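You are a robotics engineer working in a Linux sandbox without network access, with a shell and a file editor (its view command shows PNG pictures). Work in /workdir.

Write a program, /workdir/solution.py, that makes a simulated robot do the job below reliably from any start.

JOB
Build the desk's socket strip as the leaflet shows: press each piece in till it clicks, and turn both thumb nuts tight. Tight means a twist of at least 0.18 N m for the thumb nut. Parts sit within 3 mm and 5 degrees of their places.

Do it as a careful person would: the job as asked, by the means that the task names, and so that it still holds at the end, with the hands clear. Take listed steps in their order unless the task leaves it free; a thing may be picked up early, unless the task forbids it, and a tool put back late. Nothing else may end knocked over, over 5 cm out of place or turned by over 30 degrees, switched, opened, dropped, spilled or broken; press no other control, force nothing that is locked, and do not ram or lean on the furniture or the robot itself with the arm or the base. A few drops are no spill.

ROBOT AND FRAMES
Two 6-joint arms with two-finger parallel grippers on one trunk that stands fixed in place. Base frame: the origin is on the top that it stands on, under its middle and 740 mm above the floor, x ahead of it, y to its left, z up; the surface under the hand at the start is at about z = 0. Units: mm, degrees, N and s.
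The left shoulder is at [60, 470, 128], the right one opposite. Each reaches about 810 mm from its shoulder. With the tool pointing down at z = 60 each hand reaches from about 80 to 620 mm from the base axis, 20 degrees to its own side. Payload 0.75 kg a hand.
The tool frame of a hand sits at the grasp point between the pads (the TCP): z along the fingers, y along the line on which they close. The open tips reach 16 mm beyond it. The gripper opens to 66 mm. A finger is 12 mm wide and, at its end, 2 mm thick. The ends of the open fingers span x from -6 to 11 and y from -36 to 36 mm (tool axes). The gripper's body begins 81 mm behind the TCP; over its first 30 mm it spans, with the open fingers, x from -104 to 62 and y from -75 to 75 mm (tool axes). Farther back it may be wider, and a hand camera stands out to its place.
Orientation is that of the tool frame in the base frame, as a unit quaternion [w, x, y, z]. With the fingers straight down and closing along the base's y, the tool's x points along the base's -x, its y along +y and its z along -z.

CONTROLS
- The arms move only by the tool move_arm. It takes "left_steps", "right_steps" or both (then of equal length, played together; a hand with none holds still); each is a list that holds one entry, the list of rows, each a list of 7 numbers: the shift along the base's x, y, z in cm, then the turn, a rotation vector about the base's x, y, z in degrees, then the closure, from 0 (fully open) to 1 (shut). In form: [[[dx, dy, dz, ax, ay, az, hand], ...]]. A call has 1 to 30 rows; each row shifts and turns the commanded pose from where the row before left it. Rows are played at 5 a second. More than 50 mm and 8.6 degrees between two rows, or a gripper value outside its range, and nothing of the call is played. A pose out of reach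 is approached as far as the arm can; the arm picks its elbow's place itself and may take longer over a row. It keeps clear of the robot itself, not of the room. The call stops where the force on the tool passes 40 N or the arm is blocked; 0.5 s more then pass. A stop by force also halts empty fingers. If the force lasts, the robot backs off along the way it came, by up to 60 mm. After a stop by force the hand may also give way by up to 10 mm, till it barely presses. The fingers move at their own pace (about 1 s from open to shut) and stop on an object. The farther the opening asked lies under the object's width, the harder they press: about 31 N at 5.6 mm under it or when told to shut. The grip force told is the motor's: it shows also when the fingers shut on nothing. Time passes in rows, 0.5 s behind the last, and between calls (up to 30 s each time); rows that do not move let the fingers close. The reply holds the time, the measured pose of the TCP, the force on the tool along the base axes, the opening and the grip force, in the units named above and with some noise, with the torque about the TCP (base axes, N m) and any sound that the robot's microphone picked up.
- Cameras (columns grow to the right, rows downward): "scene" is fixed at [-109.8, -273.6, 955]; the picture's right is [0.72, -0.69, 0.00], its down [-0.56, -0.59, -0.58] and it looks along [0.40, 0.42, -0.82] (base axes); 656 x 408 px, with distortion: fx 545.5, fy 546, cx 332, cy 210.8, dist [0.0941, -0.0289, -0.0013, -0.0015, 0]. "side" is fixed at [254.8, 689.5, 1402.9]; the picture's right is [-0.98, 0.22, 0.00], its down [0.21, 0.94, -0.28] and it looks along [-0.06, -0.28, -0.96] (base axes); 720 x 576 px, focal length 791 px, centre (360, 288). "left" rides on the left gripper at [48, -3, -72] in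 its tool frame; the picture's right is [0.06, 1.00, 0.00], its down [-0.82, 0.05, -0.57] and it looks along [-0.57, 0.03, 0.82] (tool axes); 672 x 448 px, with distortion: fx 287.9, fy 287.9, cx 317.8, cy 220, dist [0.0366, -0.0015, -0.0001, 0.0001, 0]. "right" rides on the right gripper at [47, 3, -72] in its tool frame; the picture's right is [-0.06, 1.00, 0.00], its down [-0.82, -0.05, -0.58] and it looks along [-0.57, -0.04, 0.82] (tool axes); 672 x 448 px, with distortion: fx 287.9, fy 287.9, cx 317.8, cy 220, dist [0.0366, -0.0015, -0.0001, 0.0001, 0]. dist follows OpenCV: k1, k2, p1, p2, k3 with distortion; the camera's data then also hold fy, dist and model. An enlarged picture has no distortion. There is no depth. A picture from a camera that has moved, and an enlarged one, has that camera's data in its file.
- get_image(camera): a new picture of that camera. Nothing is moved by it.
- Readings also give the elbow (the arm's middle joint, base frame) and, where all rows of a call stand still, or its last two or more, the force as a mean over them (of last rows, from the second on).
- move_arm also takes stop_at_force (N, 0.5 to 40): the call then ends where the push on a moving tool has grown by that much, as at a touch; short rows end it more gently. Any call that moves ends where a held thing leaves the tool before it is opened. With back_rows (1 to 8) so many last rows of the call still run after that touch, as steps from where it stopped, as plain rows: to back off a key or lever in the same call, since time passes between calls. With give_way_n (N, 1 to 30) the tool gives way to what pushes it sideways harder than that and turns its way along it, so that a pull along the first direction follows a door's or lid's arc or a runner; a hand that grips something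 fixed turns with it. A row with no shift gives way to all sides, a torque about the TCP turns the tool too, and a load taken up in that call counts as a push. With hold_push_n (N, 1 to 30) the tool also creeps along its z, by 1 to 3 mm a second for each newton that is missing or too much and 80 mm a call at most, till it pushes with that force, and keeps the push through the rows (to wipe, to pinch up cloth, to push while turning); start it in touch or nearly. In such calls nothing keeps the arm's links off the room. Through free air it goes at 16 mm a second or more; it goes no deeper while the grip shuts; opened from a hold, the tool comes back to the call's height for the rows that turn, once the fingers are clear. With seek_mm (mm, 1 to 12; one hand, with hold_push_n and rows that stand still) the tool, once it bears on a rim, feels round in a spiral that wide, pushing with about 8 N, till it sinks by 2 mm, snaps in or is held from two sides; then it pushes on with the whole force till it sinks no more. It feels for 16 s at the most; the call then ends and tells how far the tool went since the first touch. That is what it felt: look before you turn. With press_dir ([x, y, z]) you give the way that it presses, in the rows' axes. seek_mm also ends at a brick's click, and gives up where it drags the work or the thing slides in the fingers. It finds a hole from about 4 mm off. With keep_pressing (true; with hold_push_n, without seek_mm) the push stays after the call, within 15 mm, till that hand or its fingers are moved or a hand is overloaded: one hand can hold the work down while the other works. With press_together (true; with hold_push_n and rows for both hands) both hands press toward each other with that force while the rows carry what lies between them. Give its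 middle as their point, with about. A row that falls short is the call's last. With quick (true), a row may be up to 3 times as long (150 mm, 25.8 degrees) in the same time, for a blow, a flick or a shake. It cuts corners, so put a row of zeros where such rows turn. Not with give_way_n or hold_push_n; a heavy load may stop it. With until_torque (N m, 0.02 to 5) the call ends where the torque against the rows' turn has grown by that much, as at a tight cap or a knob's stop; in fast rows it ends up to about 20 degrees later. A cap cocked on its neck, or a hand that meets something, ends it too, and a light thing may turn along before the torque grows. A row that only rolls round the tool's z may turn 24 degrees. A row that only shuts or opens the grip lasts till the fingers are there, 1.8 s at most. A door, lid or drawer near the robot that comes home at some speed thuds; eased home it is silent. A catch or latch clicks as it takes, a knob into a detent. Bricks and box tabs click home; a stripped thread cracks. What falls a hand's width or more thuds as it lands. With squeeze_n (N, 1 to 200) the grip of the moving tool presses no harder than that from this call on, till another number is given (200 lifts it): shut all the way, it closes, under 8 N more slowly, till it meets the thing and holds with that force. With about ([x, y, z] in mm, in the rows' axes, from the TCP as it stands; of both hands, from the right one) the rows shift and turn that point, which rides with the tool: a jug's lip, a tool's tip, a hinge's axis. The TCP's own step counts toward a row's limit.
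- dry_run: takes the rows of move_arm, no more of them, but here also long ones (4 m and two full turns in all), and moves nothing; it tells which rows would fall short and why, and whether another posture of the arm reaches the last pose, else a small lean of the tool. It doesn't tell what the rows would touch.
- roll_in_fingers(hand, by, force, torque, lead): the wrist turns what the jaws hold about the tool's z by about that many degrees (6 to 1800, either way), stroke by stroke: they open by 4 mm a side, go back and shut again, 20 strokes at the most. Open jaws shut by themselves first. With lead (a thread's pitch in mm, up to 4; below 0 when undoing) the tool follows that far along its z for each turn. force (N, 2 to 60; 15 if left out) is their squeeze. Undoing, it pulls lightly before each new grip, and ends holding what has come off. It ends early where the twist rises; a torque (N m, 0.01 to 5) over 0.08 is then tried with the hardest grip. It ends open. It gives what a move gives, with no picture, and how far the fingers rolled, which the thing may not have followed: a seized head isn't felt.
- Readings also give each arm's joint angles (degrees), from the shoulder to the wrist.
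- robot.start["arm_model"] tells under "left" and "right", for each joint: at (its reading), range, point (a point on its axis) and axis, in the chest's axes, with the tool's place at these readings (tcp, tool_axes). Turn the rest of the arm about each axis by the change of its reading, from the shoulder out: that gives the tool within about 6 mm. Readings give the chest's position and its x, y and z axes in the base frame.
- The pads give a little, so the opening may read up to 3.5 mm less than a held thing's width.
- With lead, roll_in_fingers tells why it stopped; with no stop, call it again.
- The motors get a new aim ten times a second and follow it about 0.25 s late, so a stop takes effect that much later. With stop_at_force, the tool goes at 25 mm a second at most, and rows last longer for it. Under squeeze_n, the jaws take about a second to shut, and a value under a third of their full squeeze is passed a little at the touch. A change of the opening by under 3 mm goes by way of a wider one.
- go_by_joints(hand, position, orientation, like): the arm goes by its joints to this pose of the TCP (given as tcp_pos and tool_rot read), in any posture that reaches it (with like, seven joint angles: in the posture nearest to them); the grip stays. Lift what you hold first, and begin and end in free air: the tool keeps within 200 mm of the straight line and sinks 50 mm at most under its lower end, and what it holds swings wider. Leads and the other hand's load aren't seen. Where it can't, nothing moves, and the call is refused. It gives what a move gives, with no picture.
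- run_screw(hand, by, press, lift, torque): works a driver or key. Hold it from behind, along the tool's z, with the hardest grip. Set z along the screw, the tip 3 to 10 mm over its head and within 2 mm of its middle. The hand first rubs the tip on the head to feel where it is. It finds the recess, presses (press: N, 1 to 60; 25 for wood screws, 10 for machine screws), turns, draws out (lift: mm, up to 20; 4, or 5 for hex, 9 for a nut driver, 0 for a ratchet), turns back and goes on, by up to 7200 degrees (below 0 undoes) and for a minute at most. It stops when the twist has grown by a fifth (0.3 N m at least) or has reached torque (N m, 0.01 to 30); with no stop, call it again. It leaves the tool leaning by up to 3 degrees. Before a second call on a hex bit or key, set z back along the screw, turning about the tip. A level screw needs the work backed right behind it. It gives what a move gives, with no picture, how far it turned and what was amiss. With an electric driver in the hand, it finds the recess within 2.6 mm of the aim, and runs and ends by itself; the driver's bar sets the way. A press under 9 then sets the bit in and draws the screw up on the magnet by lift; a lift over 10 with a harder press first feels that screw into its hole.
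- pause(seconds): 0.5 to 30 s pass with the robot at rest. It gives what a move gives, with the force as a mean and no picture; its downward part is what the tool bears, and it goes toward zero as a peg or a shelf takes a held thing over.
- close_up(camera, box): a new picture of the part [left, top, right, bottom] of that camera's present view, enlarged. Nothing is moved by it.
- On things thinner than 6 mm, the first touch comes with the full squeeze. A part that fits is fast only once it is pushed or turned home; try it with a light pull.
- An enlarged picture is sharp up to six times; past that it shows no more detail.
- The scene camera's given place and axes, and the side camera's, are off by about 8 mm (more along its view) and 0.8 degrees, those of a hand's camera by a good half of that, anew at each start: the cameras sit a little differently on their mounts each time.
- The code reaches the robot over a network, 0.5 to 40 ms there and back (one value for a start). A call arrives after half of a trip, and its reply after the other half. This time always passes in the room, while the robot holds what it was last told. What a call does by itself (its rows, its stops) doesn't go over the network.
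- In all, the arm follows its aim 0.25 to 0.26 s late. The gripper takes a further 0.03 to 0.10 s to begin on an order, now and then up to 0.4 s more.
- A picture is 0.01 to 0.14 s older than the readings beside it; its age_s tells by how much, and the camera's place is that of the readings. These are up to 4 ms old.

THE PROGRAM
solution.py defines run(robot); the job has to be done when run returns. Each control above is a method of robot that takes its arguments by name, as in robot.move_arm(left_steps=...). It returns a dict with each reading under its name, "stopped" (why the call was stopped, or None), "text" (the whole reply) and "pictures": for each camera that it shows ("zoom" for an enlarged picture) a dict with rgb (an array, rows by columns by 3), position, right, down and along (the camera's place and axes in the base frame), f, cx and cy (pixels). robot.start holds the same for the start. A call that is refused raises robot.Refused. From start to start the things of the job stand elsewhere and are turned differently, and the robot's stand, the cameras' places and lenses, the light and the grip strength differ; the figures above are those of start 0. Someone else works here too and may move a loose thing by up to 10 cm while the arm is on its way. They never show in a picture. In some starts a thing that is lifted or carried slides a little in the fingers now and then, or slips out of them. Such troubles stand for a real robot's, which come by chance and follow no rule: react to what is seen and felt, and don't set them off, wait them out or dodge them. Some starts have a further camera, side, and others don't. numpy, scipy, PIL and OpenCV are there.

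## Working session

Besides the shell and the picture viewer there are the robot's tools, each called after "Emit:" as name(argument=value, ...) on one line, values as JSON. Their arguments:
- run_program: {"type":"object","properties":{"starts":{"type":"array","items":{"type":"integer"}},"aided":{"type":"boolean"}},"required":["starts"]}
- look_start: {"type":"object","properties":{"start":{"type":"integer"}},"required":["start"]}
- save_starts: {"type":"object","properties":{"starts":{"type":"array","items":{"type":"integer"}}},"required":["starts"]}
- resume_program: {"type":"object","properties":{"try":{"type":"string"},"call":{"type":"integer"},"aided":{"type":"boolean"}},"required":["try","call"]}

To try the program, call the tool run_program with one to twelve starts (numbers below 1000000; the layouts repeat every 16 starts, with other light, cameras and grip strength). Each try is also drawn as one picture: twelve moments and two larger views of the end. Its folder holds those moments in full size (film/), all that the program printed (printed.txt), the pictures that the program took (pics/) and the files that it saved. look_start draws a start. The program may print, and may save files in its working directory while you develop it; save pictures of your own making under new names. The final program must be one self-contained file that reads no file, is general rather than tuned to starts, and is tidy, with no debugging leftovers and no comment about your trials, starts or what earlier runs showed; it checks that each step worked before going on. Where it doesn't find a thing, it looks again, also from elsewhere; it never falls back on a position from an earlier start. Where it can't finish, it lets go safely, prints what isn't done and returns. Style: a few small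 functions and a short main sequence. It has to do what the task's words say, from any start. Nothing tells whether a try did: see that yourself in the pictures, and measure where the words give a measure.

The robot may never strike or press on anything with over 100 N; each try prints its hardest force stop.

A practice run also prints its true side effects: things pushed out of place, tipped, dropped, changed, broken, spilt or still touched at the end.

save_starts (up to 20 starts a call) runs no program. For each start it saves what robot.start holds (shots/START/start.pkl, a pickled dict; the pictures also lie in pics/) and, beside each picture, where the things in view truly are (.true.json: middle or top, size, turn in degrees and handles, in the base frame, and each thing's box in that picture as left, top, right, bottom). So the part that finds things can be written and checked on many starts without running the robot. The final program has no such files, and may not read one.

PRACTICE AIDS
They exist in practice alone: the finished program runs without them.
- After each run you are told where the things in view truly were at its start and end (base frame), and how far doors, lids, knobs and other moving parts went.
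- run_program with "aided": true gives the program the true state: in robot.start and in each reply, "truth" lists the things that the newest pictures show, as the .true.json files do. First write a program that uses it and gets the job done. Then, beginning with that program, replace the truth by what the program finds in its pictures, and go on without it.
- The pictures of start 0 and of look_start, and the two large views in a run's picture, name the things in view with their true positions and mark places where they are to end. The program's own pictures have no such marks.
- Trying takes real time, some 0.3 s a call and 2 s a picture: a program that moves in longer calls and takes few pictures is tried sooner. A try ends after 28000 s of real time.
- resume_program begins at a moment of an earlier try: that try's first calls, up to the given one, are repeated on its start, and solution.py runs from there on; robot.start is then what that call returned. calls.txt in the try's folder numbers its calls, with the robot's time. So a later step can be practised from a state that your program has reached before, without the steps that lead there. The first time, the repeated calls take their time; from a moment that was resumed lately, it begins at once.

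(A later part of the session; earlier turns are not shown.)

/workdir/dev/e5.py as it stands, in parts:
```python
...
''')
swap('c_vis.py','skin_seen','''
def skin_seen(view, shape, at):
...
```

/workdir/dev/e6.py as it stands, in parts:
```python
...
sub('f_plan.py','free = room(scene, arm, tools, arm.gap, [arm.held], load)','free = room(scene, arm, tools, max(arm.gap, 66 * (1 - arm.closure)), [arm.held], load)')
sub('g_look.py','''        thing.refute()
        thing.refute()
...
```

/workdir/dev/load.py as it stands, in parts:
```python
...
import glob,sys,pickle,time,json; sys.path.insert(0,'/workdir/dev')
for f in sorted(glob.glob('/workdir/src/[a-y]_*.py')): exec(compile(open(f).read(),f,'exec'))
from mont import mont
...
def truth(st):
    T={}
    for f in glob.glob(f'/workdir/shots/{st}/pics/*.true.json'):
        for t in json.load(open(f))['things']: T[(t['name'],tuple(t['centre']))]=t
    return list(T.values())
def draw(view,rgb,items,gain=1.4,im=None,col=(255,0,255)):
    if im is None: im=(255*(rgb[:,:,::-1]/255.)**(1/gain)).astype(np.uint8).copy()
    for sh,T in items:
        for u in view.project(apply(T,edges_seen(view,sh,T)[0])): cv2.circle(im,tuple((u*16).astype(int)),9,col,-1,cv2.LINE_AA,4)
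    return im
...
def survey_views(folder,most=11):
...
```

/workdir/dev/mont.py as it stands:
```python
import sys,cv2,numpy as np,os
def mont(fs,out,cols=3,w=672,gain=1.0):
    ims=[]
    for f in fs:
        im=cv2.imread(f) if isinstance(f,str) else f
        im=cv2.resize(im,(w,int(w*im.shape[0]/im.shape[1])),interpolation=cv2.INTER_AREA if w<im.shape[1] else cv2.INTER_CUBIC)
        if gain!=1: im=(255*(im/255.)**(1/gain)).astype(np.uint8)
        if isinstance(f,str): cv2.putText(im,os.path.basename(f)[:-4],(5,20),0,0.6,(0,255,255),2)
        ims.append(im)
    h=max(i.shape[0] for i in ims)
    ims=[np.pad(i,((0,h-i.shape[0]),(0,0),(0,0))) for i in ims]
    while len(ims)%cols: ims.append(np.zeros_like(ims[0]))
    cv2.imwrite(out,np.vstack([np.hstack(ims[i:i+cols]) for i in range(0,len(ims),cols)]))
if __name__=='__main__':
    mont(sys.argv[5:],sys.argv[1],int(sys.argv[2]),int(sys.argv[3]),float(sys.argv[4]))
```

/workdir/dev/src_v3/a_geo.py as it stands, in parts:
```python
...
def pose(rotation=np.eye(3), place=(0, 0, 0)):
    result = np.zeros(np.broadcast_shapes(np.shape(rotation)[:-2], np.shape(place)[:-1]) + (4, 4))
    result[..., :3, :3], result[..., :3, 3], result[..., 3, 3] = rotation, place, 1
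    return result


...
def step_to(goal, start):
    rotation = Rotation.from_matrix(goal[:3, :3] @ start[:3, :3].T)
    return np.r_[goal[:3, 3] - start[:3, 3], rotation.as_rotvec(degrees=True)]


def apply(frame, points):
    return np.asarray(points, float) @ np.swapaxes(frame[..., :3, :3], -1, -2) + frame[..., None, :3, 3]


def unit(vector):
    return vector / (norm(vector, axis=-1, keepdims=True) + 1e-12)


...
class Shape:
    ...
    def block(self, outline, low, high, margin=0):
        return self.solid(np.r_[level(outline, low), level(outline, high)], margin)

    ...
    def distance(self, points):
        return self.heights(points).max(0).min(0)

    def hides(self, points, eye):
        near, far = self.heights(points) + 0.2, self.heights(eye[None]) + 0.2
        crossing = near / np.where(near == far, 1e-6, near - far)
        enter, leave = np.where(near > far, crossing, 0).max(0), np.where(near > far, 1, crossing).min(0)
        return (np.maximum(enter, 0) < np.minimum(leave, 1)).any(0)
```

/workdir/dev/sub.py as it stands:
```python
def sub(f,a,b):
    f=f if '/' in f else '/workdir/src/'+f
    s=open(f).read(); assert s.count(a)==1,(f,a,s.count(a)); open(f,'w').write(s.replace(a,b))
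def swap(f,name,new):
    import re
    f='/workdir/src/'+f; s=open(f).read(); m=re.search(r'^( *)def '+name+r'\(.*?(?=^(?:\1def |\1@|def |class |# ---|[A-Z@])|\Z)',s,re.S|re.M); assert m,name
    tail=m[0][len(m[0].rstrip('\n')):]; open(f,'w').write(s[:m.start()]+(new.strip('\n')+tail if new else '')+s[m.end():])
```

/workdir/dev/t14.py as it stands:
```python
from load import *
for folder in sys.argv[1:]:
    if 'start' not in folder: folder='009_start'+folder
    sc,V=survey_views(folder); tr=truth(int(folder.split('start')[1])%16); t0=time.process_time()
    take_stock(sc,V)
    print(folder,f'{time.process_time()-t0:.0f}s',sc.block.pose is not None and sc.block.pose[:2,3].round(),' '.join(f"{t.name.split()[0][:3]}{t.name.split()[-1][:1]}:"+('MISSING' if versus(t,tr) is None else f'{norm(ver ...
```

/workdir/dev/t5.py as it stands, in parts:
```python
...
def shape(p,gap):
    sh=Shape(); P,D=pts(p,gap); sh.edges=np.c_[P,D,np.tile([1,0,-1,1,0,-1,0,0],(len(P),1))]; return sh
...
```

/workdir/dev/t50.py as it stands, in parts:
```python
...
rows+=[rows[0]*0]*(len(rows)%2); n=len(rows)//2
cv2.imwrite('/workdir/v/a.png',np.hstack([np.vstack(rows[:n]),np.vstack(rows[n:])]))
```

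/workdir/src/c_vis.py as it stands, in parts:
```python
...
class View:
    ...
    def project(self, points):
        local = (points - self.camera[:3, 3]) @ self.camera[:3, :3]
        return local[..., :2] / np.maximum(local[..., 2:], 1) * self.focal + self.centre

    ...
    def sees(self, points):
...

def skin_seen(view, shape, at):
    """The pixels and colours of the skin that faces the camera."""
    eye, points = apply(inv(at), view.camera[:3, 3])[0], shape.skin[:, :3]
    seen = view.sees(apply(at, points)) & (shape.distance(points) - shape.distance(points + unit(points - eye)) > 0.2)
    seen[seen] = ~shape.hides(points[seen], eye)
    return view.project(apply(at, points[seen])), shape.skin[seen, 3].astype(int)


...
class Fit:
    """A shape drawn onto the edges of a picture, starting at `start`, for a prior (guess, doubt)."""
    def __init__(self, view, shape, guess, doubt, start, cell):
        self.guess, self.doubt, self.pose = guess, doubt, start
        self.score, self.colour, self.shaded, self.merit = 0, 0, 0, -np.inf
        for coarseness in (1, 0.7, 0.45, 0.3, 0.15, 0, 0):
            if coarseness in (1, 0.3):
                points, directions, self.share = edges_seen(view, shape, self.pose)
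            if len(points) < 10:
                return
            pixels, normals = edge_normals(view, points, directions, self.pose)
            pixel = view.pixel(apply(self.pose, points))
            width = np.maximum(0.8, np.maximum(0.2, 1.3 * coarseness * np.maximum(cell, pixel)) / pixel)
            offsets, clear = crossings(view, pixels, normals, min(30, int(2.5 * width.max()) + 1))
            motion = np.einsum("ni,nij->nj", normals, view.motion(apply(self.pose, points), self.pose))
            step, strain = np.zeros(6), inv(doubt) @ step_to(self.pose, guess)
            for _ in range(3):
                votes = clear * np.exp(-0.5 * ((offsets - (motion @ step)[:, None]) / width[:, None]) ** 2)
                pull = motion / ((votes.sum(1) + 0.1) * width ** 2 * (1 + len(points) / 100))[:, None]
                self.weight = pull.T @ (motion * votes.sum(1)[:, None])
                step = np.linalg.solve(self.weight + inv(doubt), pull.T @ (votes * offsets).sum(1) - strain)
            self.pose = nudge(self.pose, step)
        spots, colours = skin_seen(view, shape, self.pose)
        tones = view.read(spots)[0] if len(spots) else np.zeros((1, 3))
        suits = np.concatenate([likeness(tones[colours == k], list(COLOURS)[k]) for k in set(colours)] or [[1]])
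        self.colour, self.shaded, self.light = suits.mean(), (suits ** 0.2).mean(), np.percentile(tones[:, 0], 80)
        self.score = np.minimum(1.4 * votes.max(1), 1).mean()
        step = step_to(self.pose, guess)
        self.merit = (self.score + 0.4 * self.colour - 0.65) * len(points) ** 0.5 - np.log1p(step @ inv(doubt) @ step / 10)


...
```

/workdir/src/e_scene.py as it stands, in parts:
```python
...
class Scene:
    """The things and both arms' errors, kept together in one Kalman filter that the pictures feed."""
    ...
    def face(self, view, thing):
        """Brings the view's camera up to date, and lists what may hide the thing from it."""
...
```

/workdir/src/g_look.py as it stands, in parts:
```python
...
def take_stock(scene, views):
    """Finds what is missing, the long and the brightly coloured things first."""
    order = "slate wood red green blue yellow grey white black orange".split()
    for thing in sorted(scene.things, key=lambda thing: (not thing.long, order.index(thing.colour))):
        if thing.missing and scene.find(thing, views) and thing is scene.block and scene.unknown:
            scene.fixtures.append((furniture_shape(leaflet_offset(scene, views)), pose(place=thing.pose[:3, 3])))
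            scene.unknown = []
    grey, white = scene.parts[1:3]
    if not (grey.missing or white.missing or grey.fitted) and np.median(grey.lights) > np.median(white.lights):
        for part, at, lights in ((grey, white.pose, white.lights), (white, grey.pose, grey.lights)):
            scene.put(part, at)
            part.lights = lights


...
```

```bash
cd /workdir/dev && sed -i "s|glob.glob('/workdir/src/\[a-y\]_\*.py')|glob.glob(os.environ.get('SRC','/workdir/src')+'/[a-y]_*.py')|" load.py && cat > t55.py <<'E'
from load import *
folder=sys.argv[1]; sc,V=survey_views(folder); f=Scene.find
def find(self,t,v):
    r=f(self,t,v); print(' ',t.name,r,None if t.pose is None else t.pose[:3,3].round(),'m%.1f'%getattr(t,'merit',0),'blk',None if self.block.pose is None else self.block.pose[:2,3].round(),'err',self.arms[1].errors[:6].round(1)); return r
Scene.find=find; take_stock(sc,V)
E
(SRC=/workdir/dev/src_v3 python3 t14.py 016_start9 021_start27 021_start19 016_start6 > /tmp/a.txt & (python3 t55.py 021_start27; python3 t55.py 016_start9) > /tmp/b.txt; wait); cat /tmp/a.txt /tmp/b.txt; head -20 ../runs/021_start27/log.txt | grep find | cut -c1-100
```

```text
016_start9 47s [ 370. -130.] trot:8 blam:MISSING grem:290 whim:6 redm:9 grem:11 blum:9 facf:5 thun:7 thun:2 yeli:7 yeli:7/15 orac:6 whic:6 blac:3/85
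021_start27 44s [359. -39.] trot:6 blam:4 grem:4 whim:5 redm:1 grem:2 blum:2 facf:8 thun:6 thun:10 yeli:9 yeli:11/-85 orac:10 whic:5 blac:7
021_start19 59s [310. -79.] trot:8 blam:11 grem:12 whim:11 redm:10 grem:12 blum:10 facf:8 thun:5 thun:10 yeli:6/-7 yeli:9/4 orac:9 whic:11 blac:3
016_start6 55s [ 358. -131.] trot:6 blam:5 grem:6 whim:6 redm:7 grem:9 blum:7 facf:10 thun:7 thun:6 yeli:8 yeli:8 orac:7 whic:10 blac:9
  trough True [279. 187.  14.] m91.1 blk None err [-2.9 -2.5  2.   0.5  3.9 -5.3]
  block True [352. -92.  12.] m21.7 blk [352. -92.] err [-1.4 -3.9  1.8 -1.5  4.1 -4.7]
  face frame True [398. 225.   8.] m62.0 blk [347. -93.] err [-1.8 -3.9  1.7 -0.7  4.3 -4.7]
  red socket module True [204. 445.  17.] m27.6 blk [348. -94.] err [-1.9 -3.9  1.7 -0.7  4.3 -4.8]
  green charging module True [486. 373.  17.] m14.3 blk [347. -94.] err [-1.9 -4.   1.7 -0.7  4.3 -4.7]
  blue network module True [230. 563.  17.] m16.6 blk [347. -95.] err [-1.9 -4.   1.7 -0.7  4.3 -4.7]
  yellow network insert True [ 471. -130.   15.] m10.3 blk [346. -95.] err [-2.  -4.3  1.6 -0.5  4.5 -4.6]
  yellow network insert False None m6.5 blk [346. -95.] err [-2.  -4.3  1.6 -0.5  4.4 -4.6]
  grey fuse module True [461. 483.  17.] m16.8 blk [347. -95.] err [-2.  -4.3  1.6 -0.6  4.4 -4.6]
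  white socket module True [319. 472.  17.] m25.2 blk [347. -95.] err [-2.1 -4.2  1.7 -0.6  4.4 -4.7]
  white charger True [494. 193.  10.] m9.5 blk [347. -95.] err [-2.1 -4.2  1.7 -0.6  4.4 -4.7]
  black switch module True [468. 588.  17.] m12.7 blk [347. -96.] err [-2.1 -4.3  1.7 -0.6  4.4 -4.7]
  thumb nut True [342. 190.   8.] m18.6 blk [347. -96.] err [-2.1 -4.3  1.7 -0.6  4.4 -4.7]
  thumb nut True [ 343. -181.    8.] m18.5 blk [347. -95.] err [-2.2 -4.4  1.9 -0.4  4.5 -4.7]
  black charger True [156. 212.   9.] m24.2 blk [348. -95.] err [-2.2 -4.4  1.9 -0.4  4.5 -4.7]
  orange fuse carrier True [ 286. -165.   15.] m15.3 blk [348. -95.] err [-2.1 -4.2  2.  -0.6  4.6 -4.7]
  trough True [315.  93.  14.] m82.4 blk None err [-0.7 -0.  -0.7  1.9  0.6  1.1]
  block True [ 370. -134.   12.] m36.7 blk [ 370. -134.] err [-1.3 -0.3 -0.6  2.8  0.   1.2]
  face frame True [395. 104.   8.] m78.6 blk [ 367. -132.] err [-1.3 -0.3 -0.9  3.3  0.4  1.3]
  red socket module True [107. 309.  17.] m25.3 blk [ 365. -134.] err [-1.2 -1.  -1.1  3.3  0.6  1.5]
  green charging module True [488. 487.  17.] m12.7 blk [ 365. -133.] err [-1.2 -0.8 -1.2  3.2  0.6  1.5]
  blue network module True [278. 450.  17.] m28.6 blk [ 366. -133.] err [-1.2 -0.8 -1.2  3.2  0.6  1.6]
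  yellow network insert True [501.  11.  15.] m21.4 blk [ 367. -132.] err [-1.1 -0.9 -1.3  3.   0.7  1.4]
  yellow network insert True [463. -26.  15.] m9.7 blk [ 367. -133.] err [-1.1 -1.1 -1.3  3.   0.7  1.4]
  grey fuse module True [164. 102.  17.] m21.0 blk [ 367. -133.] err [-1.3 -1.  -1.3  3.2  0.8  1.2]
  white socket module True [368. 452.  17.] m24.9 blk [ 367. -133.] err [-1.3 -1.1 -1.2  3.2  0.8  1.2]
  white charger True [ 204. -237.    9.] m13.0 blk [ 367. -132.] err [-1.4 -1.1 -1.   3.3  0.7  1.2]
  black switch module False None m2.0 blk [ 367. -133.] err [-1.4 -1.1 -1.   3.3  0.7  1.2]
  thumb nut True [ 94. -28.   8.] m30.5 blk [ 367. -132.] err [-1.5 -1.1 -1.   3.4  0.7  1.1]
  thumb nut True [ 572. -165.    8.] m17.1 blk [ 367. -132.] err [-1.5 -1.1 -1.   3.3  0.8  1.1]
  black charger True [ 298. -230.    9.] m19.4 blk [ 368. -133.] err [-1.6 -1.2 -0.9  3.4  0.8  1. ]
  orange fuse carrier True [ 352. -278.   15.] m10.7 blk [ 368. -133.] err [-1.6 -1.2 -0.9  3.4  0.8  1. ]
  find trough [275.9 181.7  14. ] yaw 90 tilt 0
  find block [363.2 -36.5  12. ] yaw -1 tilt 0
  find face frame [399.4 214.6   8. ] yaw 89 tilt 0
  find red socket module [207.3 437.6  16.9] yaw 167 tilt 0
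  find green charging module [487.2 360.4  16.9] yaw 1 tilt 0
  find blue network module [233.5 558.2  17. ] yaw 109 tilt 0
  find yellow network insert [475.3 -86.6  15. ] yaw 10 tilt 0
  find yellow network insert [156.7  30.3  14.9] yaw 36 tilt 0
  find grey fuse module [463. 472.  17.] yaw 73 tilt 0
  find white socket module [320.7 464.7  17. ] yaw 162 tilt 0
  find white charger [479.5 176.3   9.5] yaw 162 tilt 90
  find black switch module [472.6 578.4  17. ] yaw 160 tilt 0
  find thumb nut [339.2 183.    8. ] yaw 22 tilt 0
  find thumb nut [ 347.5 -136.9    8. ] yaw 7 tilt 0
  find black charger [155.1 212.4   9.4] yaw 140 tilt 90
  find orange fuse carrier [ 290.1 -122.    15. ] yaw 14 tilt 0
 find_yellow_end #29 t=61.6
```

```bash
cd /workdir/dev && grep -E "find|!!" ../runs/016_start9/log.txt | head -24 | cut -c1-100 | grep -E "grey|black sw|white so|!!"; python3 - <<'E'
from load import *
print([(t['name'],np.round(t['centre'])) for t in truth(9) if 'module' in t['name']])
E
cat t46.py
```

```text
  find grey fuse module [315.6 353.7  17. ] yaw 17 tilt 0
  find white socket module [364.6 450.6  17. ] yaw -2 tilt 0
  find black switch module [160.1  98.8  16.9] yaw 90 tilt 0
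!! #307 Trouble('the thumb nut is not where it was')
!! #555 Trouble('the white charger does not sit in the fingers as it should')
!! #599 Trouble('the left arm fell short')
!! #670 Trouble('the black charger was not found')
[('black switch module', array([164.,  98.,  19.])), ('grey fuse module', array([318., 353.,  17.])), ('white socket module', array([370., 450.,  17.])), ('red socket module', array([108., 305.,  17.])), ('green charging module', array([488., 482.,  17.])), ('blue network module', array([277., 446.,  17.]))]
from load import *
import load
folder,name=sys.argv[1:3]
sc,V=survey_views(folder)
inner=Scene.sightings
def sightings(self,thing,views):
    for fit,view,at,d in inner(self,thing,views):
        if thing.name==name: print(V.index(view),fit.pose[:3,3].round(),'s%.2f c%.2f sh%.2f m%.1f'%(fit.score,fit.colour,fit.share,fit.merit))
        yield fit,view,at,d
Scene.sightings=sightings
c0=Scene.confirm
def confirm(self,thing,at,d,views):
    r=c0(self,thing,at,d,views)
    if thing.name==name: print('confirm',at[:3,3].round(),r)
    return r
Scene.confirm=confirm
lp=load.likely_places
def likely(view,thing):
    for p in lp(view,thing):
        if thing.name==name: print('   place',V.index(view),np.round(p,2))
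        yield p
load.likely_places=likely
take_stock(sc,V)
```

```bash
cd /workdir/dev && (python3 t46.py 016_start9 "grey fuse module" | grep -v place > /tmp/a.txt; python3 t46.py 016_start6 "white charger" | grep -v place >> /tmp/a.txt) & cd /workdir/dev; python3 t46.py 021_start19 "white charger" | grep -v place > /tmp/b.txt; SRC=/workdir/dev/src_v3 python3 t46.py 021_start19 "white charger" | grep -v place >> /tmp/b.txt; wait; cat /tmp/a.txt; echo; cat /tmp/b.txt
```

```text
9 [320. 356.  18.] s0.65 c1.00 sh1.00 m4.5
10 [317. 351.  17.] s0.66 c0.88 sh1.00 m4.6
0 [ 310. -234.   16.] s0.48 c0.47 sh1.00 m-0.0
2 [ 308. -237.   16.] s0.54 c0.36 sh0.75 m0.1
5 [169.  98.  17.] s0.91 c0.50 sh1.00 m5.8
4 [165.  98.  15.] s0.91 c0.28 sh1.00 m4.6
1 [ 79. -28.  17.] s0.30 c0.44 sh1.00 m-2.4
9 [298. 663.  16.] s0.45 c0.28 sh1.00 m-1.7
7 [395. 654.  19.] s0.26 c0.35 sh1.00 m-3.6
7 [273. 459.  16.] s0.32 c0.50 sh0.64 m-2.3
confirm [168.  99.  17.] 5
1 [ 43. -67.  10.] s0.58 c0.99 sh1.00 m3.7
0 [ 43. -86.   9.] s0.72 c0.66 sh1.00 m3.1
4 [269. 226.   9.] s0.29 c0.77 sh0.55 m-0.8
4 [ 227. -200.   13.] s0.82 c0.97 sh0.37 m3.3
1 [ 150. -318.    9.] s0.07 c0.50 sh1.00 m-4.2
3 [ 252. -146.    8.] s0.26 c0.51 sh0.23 m-1.8
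0 [262. -28.   9.] s0.31 c0.70 sh0.61 m-1.1
7 [423. 258.   7.] s0.47 c1.00 sh0.53 m1.2
0 [ 239. -199.   10.] s0.73 c0.01 sh1.00 m0.5
7 [524. 556.  11.] s0.39 c0.32 sh1.00 m-1.7
confirm [ 45. -66.  10.] 3

0 [ 123. -187.    8.] s0.53 c0.66 sh1.00 m1.3
1 [ 115. -193.    9.] s0.68 c0.95 sh1.00 m4.6
2 [328.  49.  12.] s0.53 c0.74 sh0.60 m1.1
3 [ 240. -117.   10.] s0.27 c0.56 sh1.00 m-1.7
7 [269. 525.  11.] s0.03 c0.81 sh0.60 m-3.0
2 [276.  41.   9.] s0.27 c0.60 sh0.95 m-1.9
1 [87. 78. 10.] s0.19 c0.84 sh0.86 m-1.3
1 [164.  -9.   8.] s0.07 c0.98 sh0.49 m-2.1
0 [169.  10.   6.] s0.32 c0.80 sh0.41 m-0.9
7 [261. 528.   9.] s0.03 c0.80 sh0.52 m-3.0
confirm [ 123. -186.   10.] 0
0 [ 105. -196.   11.] s0.39 c0.90 sh1.00 m0.7
1 [ 126. -187.    9.] s0.80 c0.89 sh1.00 m5.5
2 [346.  50.  11.] s0.57 c0.79 sh0.45 m1.3
3 [ 232. -117.   10.] s0.25 c0.56 sh1.00 m-2.0
7 [274. 524.  11.] s0.16 c0.79 sh0.70 m-1.8
2 [276.  41.   9.] s0.26 c0.70 sh0.91 m-1.6
1 [159. -10.   8.] s0.08 c0.92 sh0.50 m-2.1
1 [87. 77. 10.] s0.19 c0.82 sh0.86 m-1.4
0 [168.   9.   6.] s0.30 c0.78 sh0.40 m-1.1
3 [169. -59.  12.] s0.16 c0.48 sh1.00 m-3.8
confirm [ 123. -186.   10.] 4
```

```bash
cd /workdir/dev && cat > e7.py <<'E'
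from sub import *
swap('c_vis.py','skin_seen','''
def skin_seen(view, shape, at, squarely=False):
    """The pixels and colours of the visible skin, if so asked without what is seen at a glancing angle."""
    eye, points = apply(inv(at), view.camera[:3, 3])[0], shape.skin[:, :3]
    seen = view.sees(apply(at, points))
    if squarely:
        seen &= shape.distance(points) - shape.distance(points + unit(points - eye)) > 0.2
    seen[seen] = ~shape.hides(points[seen], eye)
    return view.project(apply(at, points[seen])), shape.skin[seen, 3].astype(int)
''')
sub('c_vis.py','skin_seen(view, shape, self.pose)','skin_seen(view, shape, self.pose, squarely=True)')
sub('g_look.py','''    order = "slate wood red green blue yellow grey white black orange".split()
    for thing in sorted(scene.things, key=lambda thing: (not thing.long, order.index(thing.colour))):
''','''    order = "trough block frame red green blue yellow switch grey white black nut orange".split()
    for thing in sorted(scene.things, key=lambda thing: [word in thing.name for word in order].index(True)):
''')
E
python3 e7.py; cat > t56.py <<'E'
from load import *
import load
folder=sys.argv[1]; sc,V=survey_views(folder); F0=Fit.__init__; cur=[None]; ims=[]
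def init(self,view,shape,*a):
    F0(self,view,shape,*a); print('    fit',V.index(view),self.pose[:3,3].round(),'s%.2f c%.2f sh%.2f m%.1f'%(self.score,self.colour,getattr(self,'share',0),self.merit),step_to(self.pose,self.guess).round(1))
Fit.__init__=init; t0=Scene.track
def track(self,view,t):
    r=t0(self,view,t); print('track',V.index(view),view.arm.side,r,t.pose[:3,3].round(),view.arm.errors[:6].round(1)); self.face(view,t)
    if r is not None: ims.append(cv2.resize(draw(view,view.rgb,[(t.shape,t.pose)]),(448,300)))
    return r
Scene.track=track; sc.find(sc.trough,V)
ims+=[ims[0]*0]*(-len(ims)%3); cv2.imwrite('/workdir/v/a.png',np.vstack([np.hstack(ims[i:i+3]) for i in range(0,len(ims),3)]))
E
python3 t56.py 021_start27 | tail -42
```

```text
track 8 left True [276. 188.  14.] [ 0.1 -0.4 -0.2  0.   0.8 -0. ]
track 3 right None [276. 188.  14.] [0. 0. 0. 0. 0. 0.]
    fit 4 [277. 186.  15.] s0.72 c1.00 sh0.95 m11.2 [ 0.2 -1.7  1.3  0.7  0.6  0.1]
    fit 4 [280. 186.  17.] s0.58 c1.00 sh0.97 m7.9 [ 3.6 -1.7  2.8  0.5 -0.5  1.9]
    fit 4 [279. 187.  18.] s0.52 c1.00 sh0.95 m6.6 [ 2.2 -1.2  4.  -0.1  0.1 -1.7]
    fit 4 [278. 139.  15.] s0.60 c0.95 sh0.94 m6.1 [  1.4 -48.6   1.5  -2.8  -0.5   0.3]
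    fit 4 [276. 235.  12.] s0.60 c0.93 sh0.95 m5.4 [-0.9 47.4 -1.6  2.9  1.7 -0.2]
track 4 left True [280. 182.  14.] [ 0.2 -0.2 -0.2 -0.1 -0.3  0.2]
    fit 6 [281. 184.  13.] s0.79 c0.87 sh0.84 m11.1 [ 0.5  1.9 -0.9 -0.1 -0.5  1.3]
    fit 6 [281. 184.  13.] s0.79 c0.87 sh0.84 m11.1 [ 0.5  1.9 -1.  -0.1 -0.5 -1.7]
    fit 6 [284. 184.  14.] s0.61 c0.81 sh0.83 m6.3 [ 4.1  1.9 -0.2 -0.1 -0.3  2.8]
track 6 left True [278. 184.  14.] [ 0.3 -0.2 -0.1 -0.3  0.2  0. ]
    fit 0 [292. 203.  21.] s0.66 c0.84 sh0.81 m7.3 [14.5 19.1  7.4  2.  -1.2 -1.1]
    fit 0 [294. 212.  11.] s0.51 c0.84 sh0.81 m3.8 [16.2 27.8 -3.3  3.3  0.2  0.7]
    fit 0 [294. 206.  33.] s0.58 c0.87 sh0.81 m5.9 [16.5 21.8 18.6  2.3 -1.5 -2.9]
    fit 0 [292. 162.  16.] s0.53 c0.83 sh0.91 m4.7 [ 13.9 -21.6   2.   -1.2  -0.   -0.9]
    fit 0 [292. 254.  22.] s0.66 c0.98 sh0.68 m7.5 [14.3 69.9  7.5  3.5 -0.8 -1.2]
track 0 right True [279. 191.  14.] [-1.7 -2.7  1.7 -1.2  3.4 -4.9]
    fit 7 [274. 193.   7.] s0.81 c0.93 sh0.73 m11.3 [-4.5  1.6 -7.   0.7 -0.1 -1.4]
    fit 7 [275. 193.   7.] s0.79 c0.93 sh0.73 m10.9 [-4.4  1.7 -6.8  0.7 -0.2  1.6]
    fit 7 [279. 193.   8.] s0.62 c0.80 sh0.72 m6.0 [ 0.2  2.  -5.8  0.8 -0.6 -2.7]
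track 7 left True [279. 188.  14.] [ 1.1 -0.6  0.7 -0.5  0.6  0.3]
    fit 10 [284. 187.  15.] s0.84 c1.00 sh0.72 m11.4 [ 4.9 -0.7  0.5  0.  -0.3 -0.2]
    fit 10 [284. 187.  15.] s0.84 c1.00 sh0.72 m11.3 [ 4.9 -0.7  0.5  0.1 -0.3 -3.2]
    fit 10 [284. 187.  15.] s0.84 c1.00 sh0.72 m11.3 [ 4.9 -0.7  0.5  0.  -0.3  2.8]
track 10 left True [279. 188.  14.] [ 1.  -0.5  0.8 -0.5  0.6  0.1]
    fit 9 [281. 188.  15.] s0.54 c1.00 sh0.63 m5.8 [ 1.9  0.4  0.8 -0.1 -0.2  1.2]
    fit 9 [275. 188.  11.] s0.67 c1.00 sh0.53 m7.5 [-4.6  0.  -2.6  0.3  0.5  1.7]
    fit 9 [281. 188.  15.] s0.54 c1.00 sh0.63 m5.8 [ 2.   0.4  0.8 -0.1 -0.2 -1.9]
track 9 left True [280. 188.  14.] [ 1.  -0.5  0.8 -0.4  0.7 -0. ]
    fit 5 [280. 187.  15.] s0.85 c1.00 sh0.47 m10.3 [ 0.5 -0.6  1.2 -0.1 -0.1  0.7]
    fit 5 [280. 187.  15.] s0.86 c1.00 sh0.47 m10.3 [ 0.4 -0.5  1.5 -0.1 -0.1 -2.3]
    fit 5 [280. 187.  15.] s0.85 c1.00 sh0.47 m10.2 [ 0.4 -0.6  1.3 -0.1 -0.1  3.7]
track 5 left True [280. 187.  14.] [ 1.  -0.4  0.9 -0.4  0.7  0. ]
    fit 1 [291. 193.  18.] s0.75 c1.00 sh0.25 m6.0 [10.7  5.9  3.8  0.3 -1.   0.3]
    fit 1 [291. 193.  18.] s0.75 c1.00 sh0.25 m5.9 [10.7  5.9  3.6  0.3 -1.  -2.7]
    fit 1 [291. 193.  18.] s0.75 c1.00 sh0.25 m5.8 [10.7  5.9  3.8  0.2 -1.   4.9]
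track 1 right True [280. 188.  14.] [-2.2 -3.   2.1 -0.3  3.4 -4.9]
    fit 2 [275. 220.  34.] s0.00 c0.00 sh0.00 m-inf [-5.4 31.9 19.5  2.4  0.8 -5.1]
    fit 2 [278. 184.  14.] s0.39 c0.91 sh0.10 m0.7 [-2.2 -4.4  0.1 -0.   0.2 -1.4]
    fit 2 [279. 205.  24.] s0.26 c1.00 sh0.03 m-0.4 [-1.1 16.6  9.6  1.2  0.3  0.5]
track 2 right False [280. 188.  14.] [-2.2 -3.   2.1 -0.3  3.4 -4.9]
```

View /workdir/v/a.png

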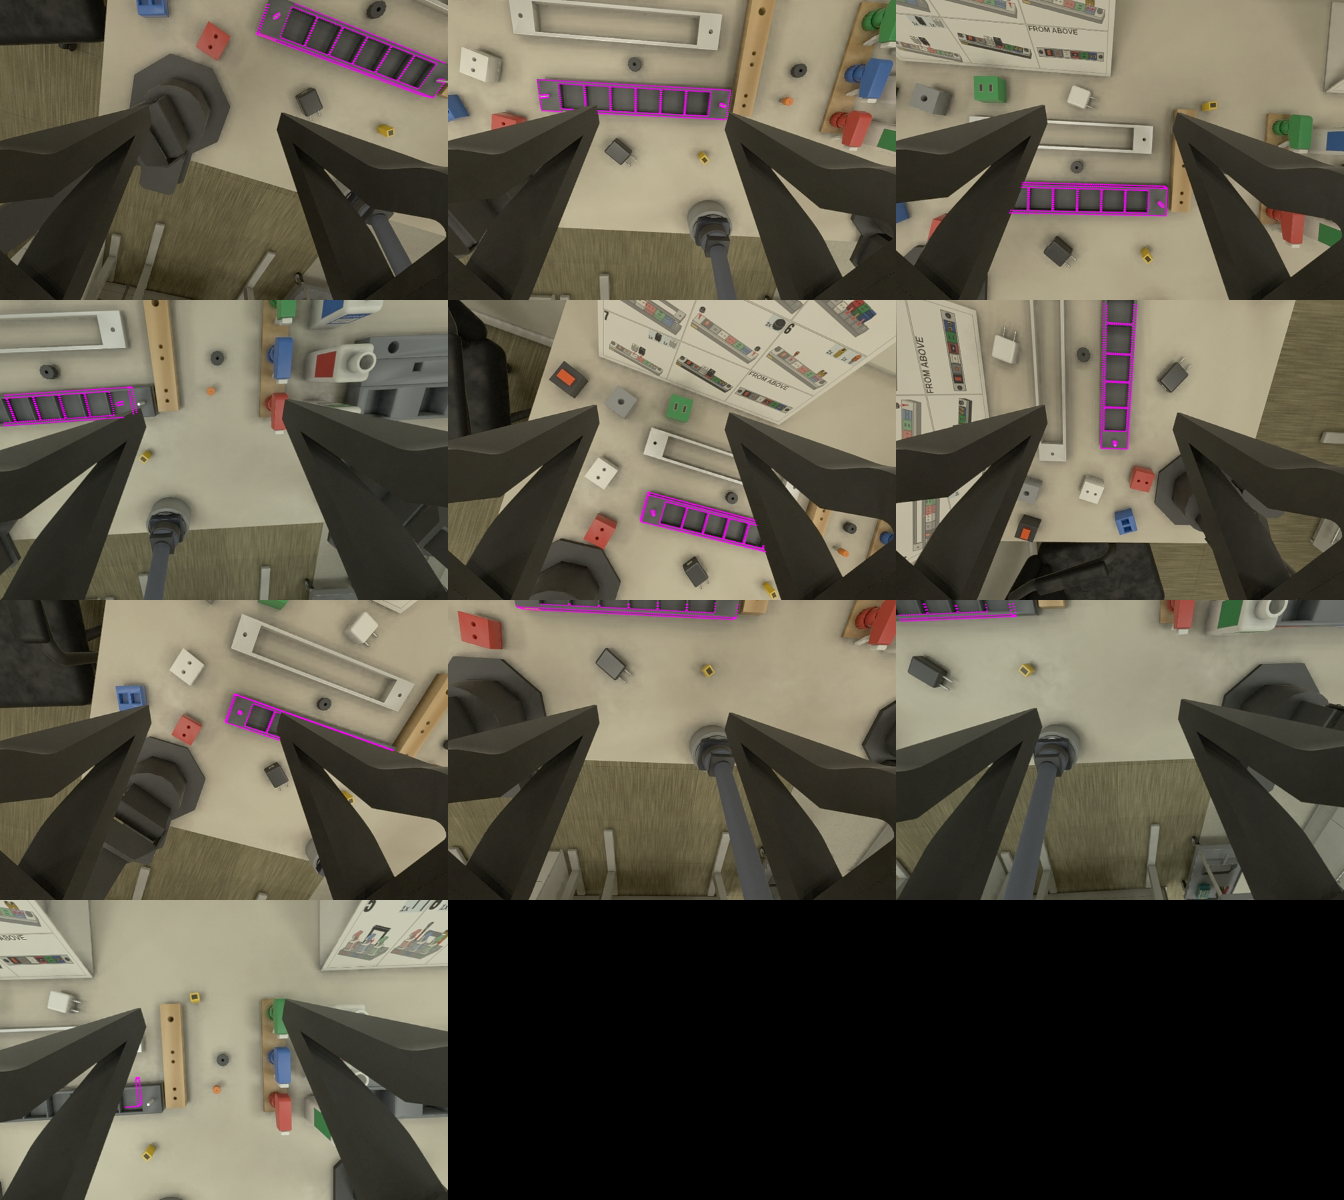

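```bash
cd /workdir/dev && cat > e8.py <<'E'
from sub import *
sub('g_look.py','"trough block frame','"block trough frame')
sub('c_vis.py','''        self.merit = (self.score + 0.4 * self.colour - 0.65) * len(points) ** 0.5 - np.log1p(step @ inv(doubt) @ step / 10)
''','''        surprise = np.log1p(step @ inv(doubt) @ step / 10) * (3 if shape.repeats else 1)
        self.merit = (self.score + 0.4 * self.colour - 0.65) * len(points) ** 0.5 - surprise
''')
E
python3 e8.py; ls ../runs/*/calls.pkl | cut -d/ -f3 | tr '\n' ' '; (python3 t14.py 021_start16 021_start18 021_start19 021_start21 021_start23 016_start6 016_start9 016_start0 016_start2 016_start5 > /tmp/a.txt 2>&1 & python3 t14.py 021_start24 021_start26 021_start27 016_start12 016_start13  016_start3 016_start7 016_start10 016_start8 016_start14 > /tmp/b.txt 2>&1; wait); echo; cat /tmp/a.txt /tmp/b.txt | grep -v "^ "
```

```text
009_start0 009_start10 009_start12 009_start13 009_start2 009_start3 009_start5 009_start6 009_start7 009_start8 010_start0 010_start4 011_start4 012_start4 013_start0 013_start4 014_start4 015_start4 016_start0 016_start10 016_start11 016_start12 016_start13 016_start2 016_start3 016_start5 016_start6 016_start7 016_start8 016_start9 019_start6 020_start6 021_start16 021_start17 021_start18 021_start19 021_start21 021_start23 021_start24 021_start26 021_start27 021_start31 022_start18 023_start18 
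021_start16 60s [362. -40.] trot:4 blam:3 grem:7 whim:8 redm:4 grem:7 blum:1 facf:5 thun:7 thun:5 yeli:9/12 yeli:4 orac:6 whic:8 blac:9
021_start18 52s [368.  13.] trot:4 blam:2 grem:4 whim:1 redm:4 grem:3 blum:5 facf:3 thun:7 thun:3 yeli:7/-4 yeli:3 orac:5 whic:15 blac:8
021_start19 60s [310. -79.] trot:7 blam:11 grem:10 whim:11 redm:9 grem:12 blum:10 facf:8 thun:4 thun:10 yeli:6/-7 yeli:8/4 orac:9 whic:10 blac:3
021_start21 48s [ 359. -138.] trot:3 blam:3 grem:1 whim:5 redm:5 grem:5 blum:7 facf:6 thun:9 thun:8 yeli:6 yeli:11 orac:8 whic:5 blac:17
021_start23 60s [365. -34.] trot:3 blam:5 grem:5 whim:1 redm:7 grem:5 blum:5 facf:5 thun:4 thun:5 yeli:2/-6 yeli:1 orac:4 whic:5 blac:4
016_start6 53s [ 358. -131.] trot:6 blam:5 grem:6 whim:6 redm:7 grem:9 blum:7 facf:10 thun:6 thun:6 yeli:8 yeli:7 orac:7 whic:13/3 blac:9
016_start9 46s [ 367. -133.] trot:3 blam:3 grem:1 whim:3 redm:5 grem:5 blum:3 facf:2 thun:2 thun:4 yeli:4 yeli:4/15 orac:4 whic:7 blac:6/-41
016_start0 55s [359. -41.] trot:8 blam:10 grem:9 whim:MISSING redm:8 grem:11/5 blum:6 facf:10 thun:8 thun:7 yeli:13/-80 yeli:13/8 orac:10 whic:10 blac:13
016_start2 45s [363.  20.] trot:3 blam:7 grem:5 whim:4 redm:7 grem:6 blum:8 facf:5 thun:4 thun:3 yeli:5 yeli:4 orac:2 whic:6 blac:6
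016_start5 43s [ 362. -140.] trot:3 blam:10 grem:9 whim:12 redm:11 grem:8 blum:12 facf:6 thun:6 thun:7 yeli:5 yeli:10/-3 orac:14 whic:10 blac:MISSING
021_start24 68s [ 364. -137.] trot:6 blam:5 grem:3 whim:7 redm:5 grem:5 blum:4 facf:6 thun:9 thun:4 yeli:7/-9 yeli:6 orac:12 whic:9 blac:13
021_start26 54s [ 370. -136.] trot:4 blam:5 grem:6 whim:7 redm:5 grem:6 blum:2 facf:2 thun:5 thun:8 yeli:8 yeli:6 orac:5 whic:14 blac:15
021_start27 49s [359. -39.] trot:4 blam:3 grem:3 whim:5 redm:1 grem:1 blum:2 facf:5 thun:9 thun:5 yeli:7/4 yeli:8 orac:9 whic:5 blac:6
016_start12 52s [ 367. -128.] trot:4 blam:8 grem:5 whim:6 redm:8 grem:8 blum:8 facf:4 thun:4 thun:4 yeli:6 yeli:5/-4 orac:4 whic:6 blac:9
016_start13 46s [ 365. -139.] trot:7 blam:9 grem:13 whim:8 redm:9 grem:13 blum:13 facf:7 thun:7 thun:6 yeli:8/-10 yeli:13/7 orac:6 whic:16 blac:14
016_start3 53s [312. -80.] trot:4 blam:7 grem:7 whim:7 redm:6 grem:9 blum:7 facf:5 thun:3 thun:6 yeli:7/-7 yeli:7/-12 orac:4 whic:9 blac:5
016_start7 55s [378. -35.] trot:3 blam:MISSING grem:7 whim:5 redm:9 grem:3 blum:9 facf:2 thun:3 thun:3 yeli:8 yeli:4/-5 orac:2 whic:4 blac:6
016_start10 52s [ 364. -130.] trot:3 blam:3 grem:6 whim:6 redm:8 grem:5 blum:8 facf:4 thun:3 thun:5 yeli:3 yeli:6/4 orac:4 whic:7 blac:15
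016_start8 51s [ 367. -126.] trot:4 blam:6 grem:6 whim:9 redm:6/3 grem:6 blum:7 facf:6 thun:5 thun:7 yeli:4/-9 yeli:4 orac:9 whic:6 blac:4
Traceback (most recent call last):
FileNotFoundError: [Errno 2] No such file or directory: '/workdir/runs/016_start14/calls.pkl'
```

```bash
cd /workdir/dev && (SRC=/workdir/dev/src_v3 python3 t14.py 016_start0 016_start5 016_start7 > /tmp/a.txt 2>&1 & (python3 t46.py 016_start0 "white socket module" | grep -v place | head -14; python3 t46.py 016_start7 "black switch module" | grep -v place | head -14;  python3 t46.py 016_start5 "black charger" | grep -v place | head -14) > /tmp/b.txt 2>&1; wait); cat /tmp/a.txt /tmp/b.txt; python3 - <<'E'
from load import *
for st,n in ((0,'white socket'),(7,'black switch'),(5,'black charger')): print([(t['name'],np.round(t['centre'])) for t in truth(st) if n in t['name']])
E
```

```text
016_start0 59s [363. -44.] trot:8 blam:10 grem:6 whim:MISSING redm:9 grem:16/-3 blum:5 facf:8 thun:10 thun:7 yeli:7/14 yeli:9/11 orac:9 whic:11 blac:10
016_start5 49s [ 360. -138.] trot:2 blam:10 grem:8 whim:11 redm:10 grem:9 blum:12 facf:7 thun:8 thun:8 yeli:5 yeli:11/-7 orac:13 whic:14 blac:MISSING
016_start7 53s [366. -30.] trot:5 blam:MISSING grem:9 whim:5 redm:12 grem:2 blum:10 facf:4 thun:4 thun:6 yeli:8 yeli:1 orac:3 whic:7 blac:3
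0 [ 438. -147.   16.] s0.26 c0.70 sh1.00 m-1.6
7 [493. 573.  19.] s0.73 c0.95 sh1.00 m5.9
3 [ 442. -160.   17.] s0.36 c0.66 sh1.00 m-0.5
4 [ 231. -145.   15.] s0.49 c0.42 sh0.76 m-0.1
3 [ 244. -133.   16.] s0.40 c0.85 sh1.00 m0.8
6 [329. 232.  18.] s0.43 c0.63 sh0.89 m0.1
7 [298. 444.  16.] s0.27 c0.40 sh0.85 m-3.6
10 [490. 574.  18.] s0.38 c0.51 sh0.79 m-1.0
8 [117. 132.  16.] s0.03 c0.58 sh0.70 m-4.6
1 [62. -6. 18.] s0.10 c0.50 sh0.80 m-4.6
confirm [492. 576.  17.] 0
2 [ 507. -120.   19.] s0.53 c0.40 sh1.00 m0.3
9 [237. 599.  17.] s0.42 c0.66 sh0.75 m0.4
7 [442. 589.  17.] s0.32 c0.62 sh0.61 m-1.0
5 [111. 306.  14.] s0.55 c0.64 sh0.72 m1.0
6 [488. 314.  17.] s0.31 c0.62 sh0.62 m-1.2
8 [ 65. 604.  17.] s0.53 c0.63 sh0.72 m1.2
8 [138. 268.  18.] s0.60 c0.94 sh0.63 m3.3
10 [490. 307.  16.] s0.56 c0.65 sh0.57 m1.4
7 [409. 674.  18.] s0.20 c0.76 sh0.90 m-2.6
5 [100. -29.  17.] s0.52 c0.75 sh0.76 m1.6
confirm [102. -24.  17.] -3
confirm [114. 327.  17.] -2
2 [ 629. -203.    9.] s0.92 c0.93 sh0.58 m5.4
6 [476. 289.   6.] s0.67 c0.90 sh0.37 m2.0
5 [ 97. 356.  12.] s0.43 c1.00 sh0.50 m1.0
7 [453. 587.   9.] s0.60 c0.86 sh0.57 m2.4
7 [424. 660.  12.] s0.35 c1.00 sh0.63 m0.7
4 [277. 348.   7.] s0.56 c1.00 sh0.49 m2.1
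8 [ 54. 601.   8.] s0.67 c1.00 sh0.38 m2.3
2 [ 293. -178.   10.] s0.45 c0.42 sh0.79 m-0.6
6 [467. 429.   9.] s0.36 c1.00 sh0.81 m1.0
4 [265. 426.  14.] s0.42 c1.00 sh0.76 m1.0
[('white socket module', array([498., 579.,  17.]))]
[('black switch module', array([511., 557.,  19.]))]
[('black charger', array([ 631., -188.,   12.]))]
```

```bash
cd /workdir && cat dev/cfg.py && cat dev/build.sh && wc -l src/* && ls
```

```text
RESUME='/workdir/runs/021_start18/cp361.pkl'; UPTO=8
#!/bin/sh
# usage: build.sh [extra files]
cd /workdir; cat src/[a-y]_*.py > solution.py; for f in "$@"; do cat $f >> solution.py; done; python3 -m py_compile solution.py && wc -l solution.py
  167 src/a_geo.py
  202 src/b_parts.py
  200 src/c_vis.py
  184 src/d_arm.py
  266 src/e_scene.py
  107 src/f_plan.py
   90 src/g_look.py
  102 src/h_grasp.py
  329 src/i_work.py
 1647 total
__pycache__
dev
pics
runs
shots
solution.py
src
start0
v
```

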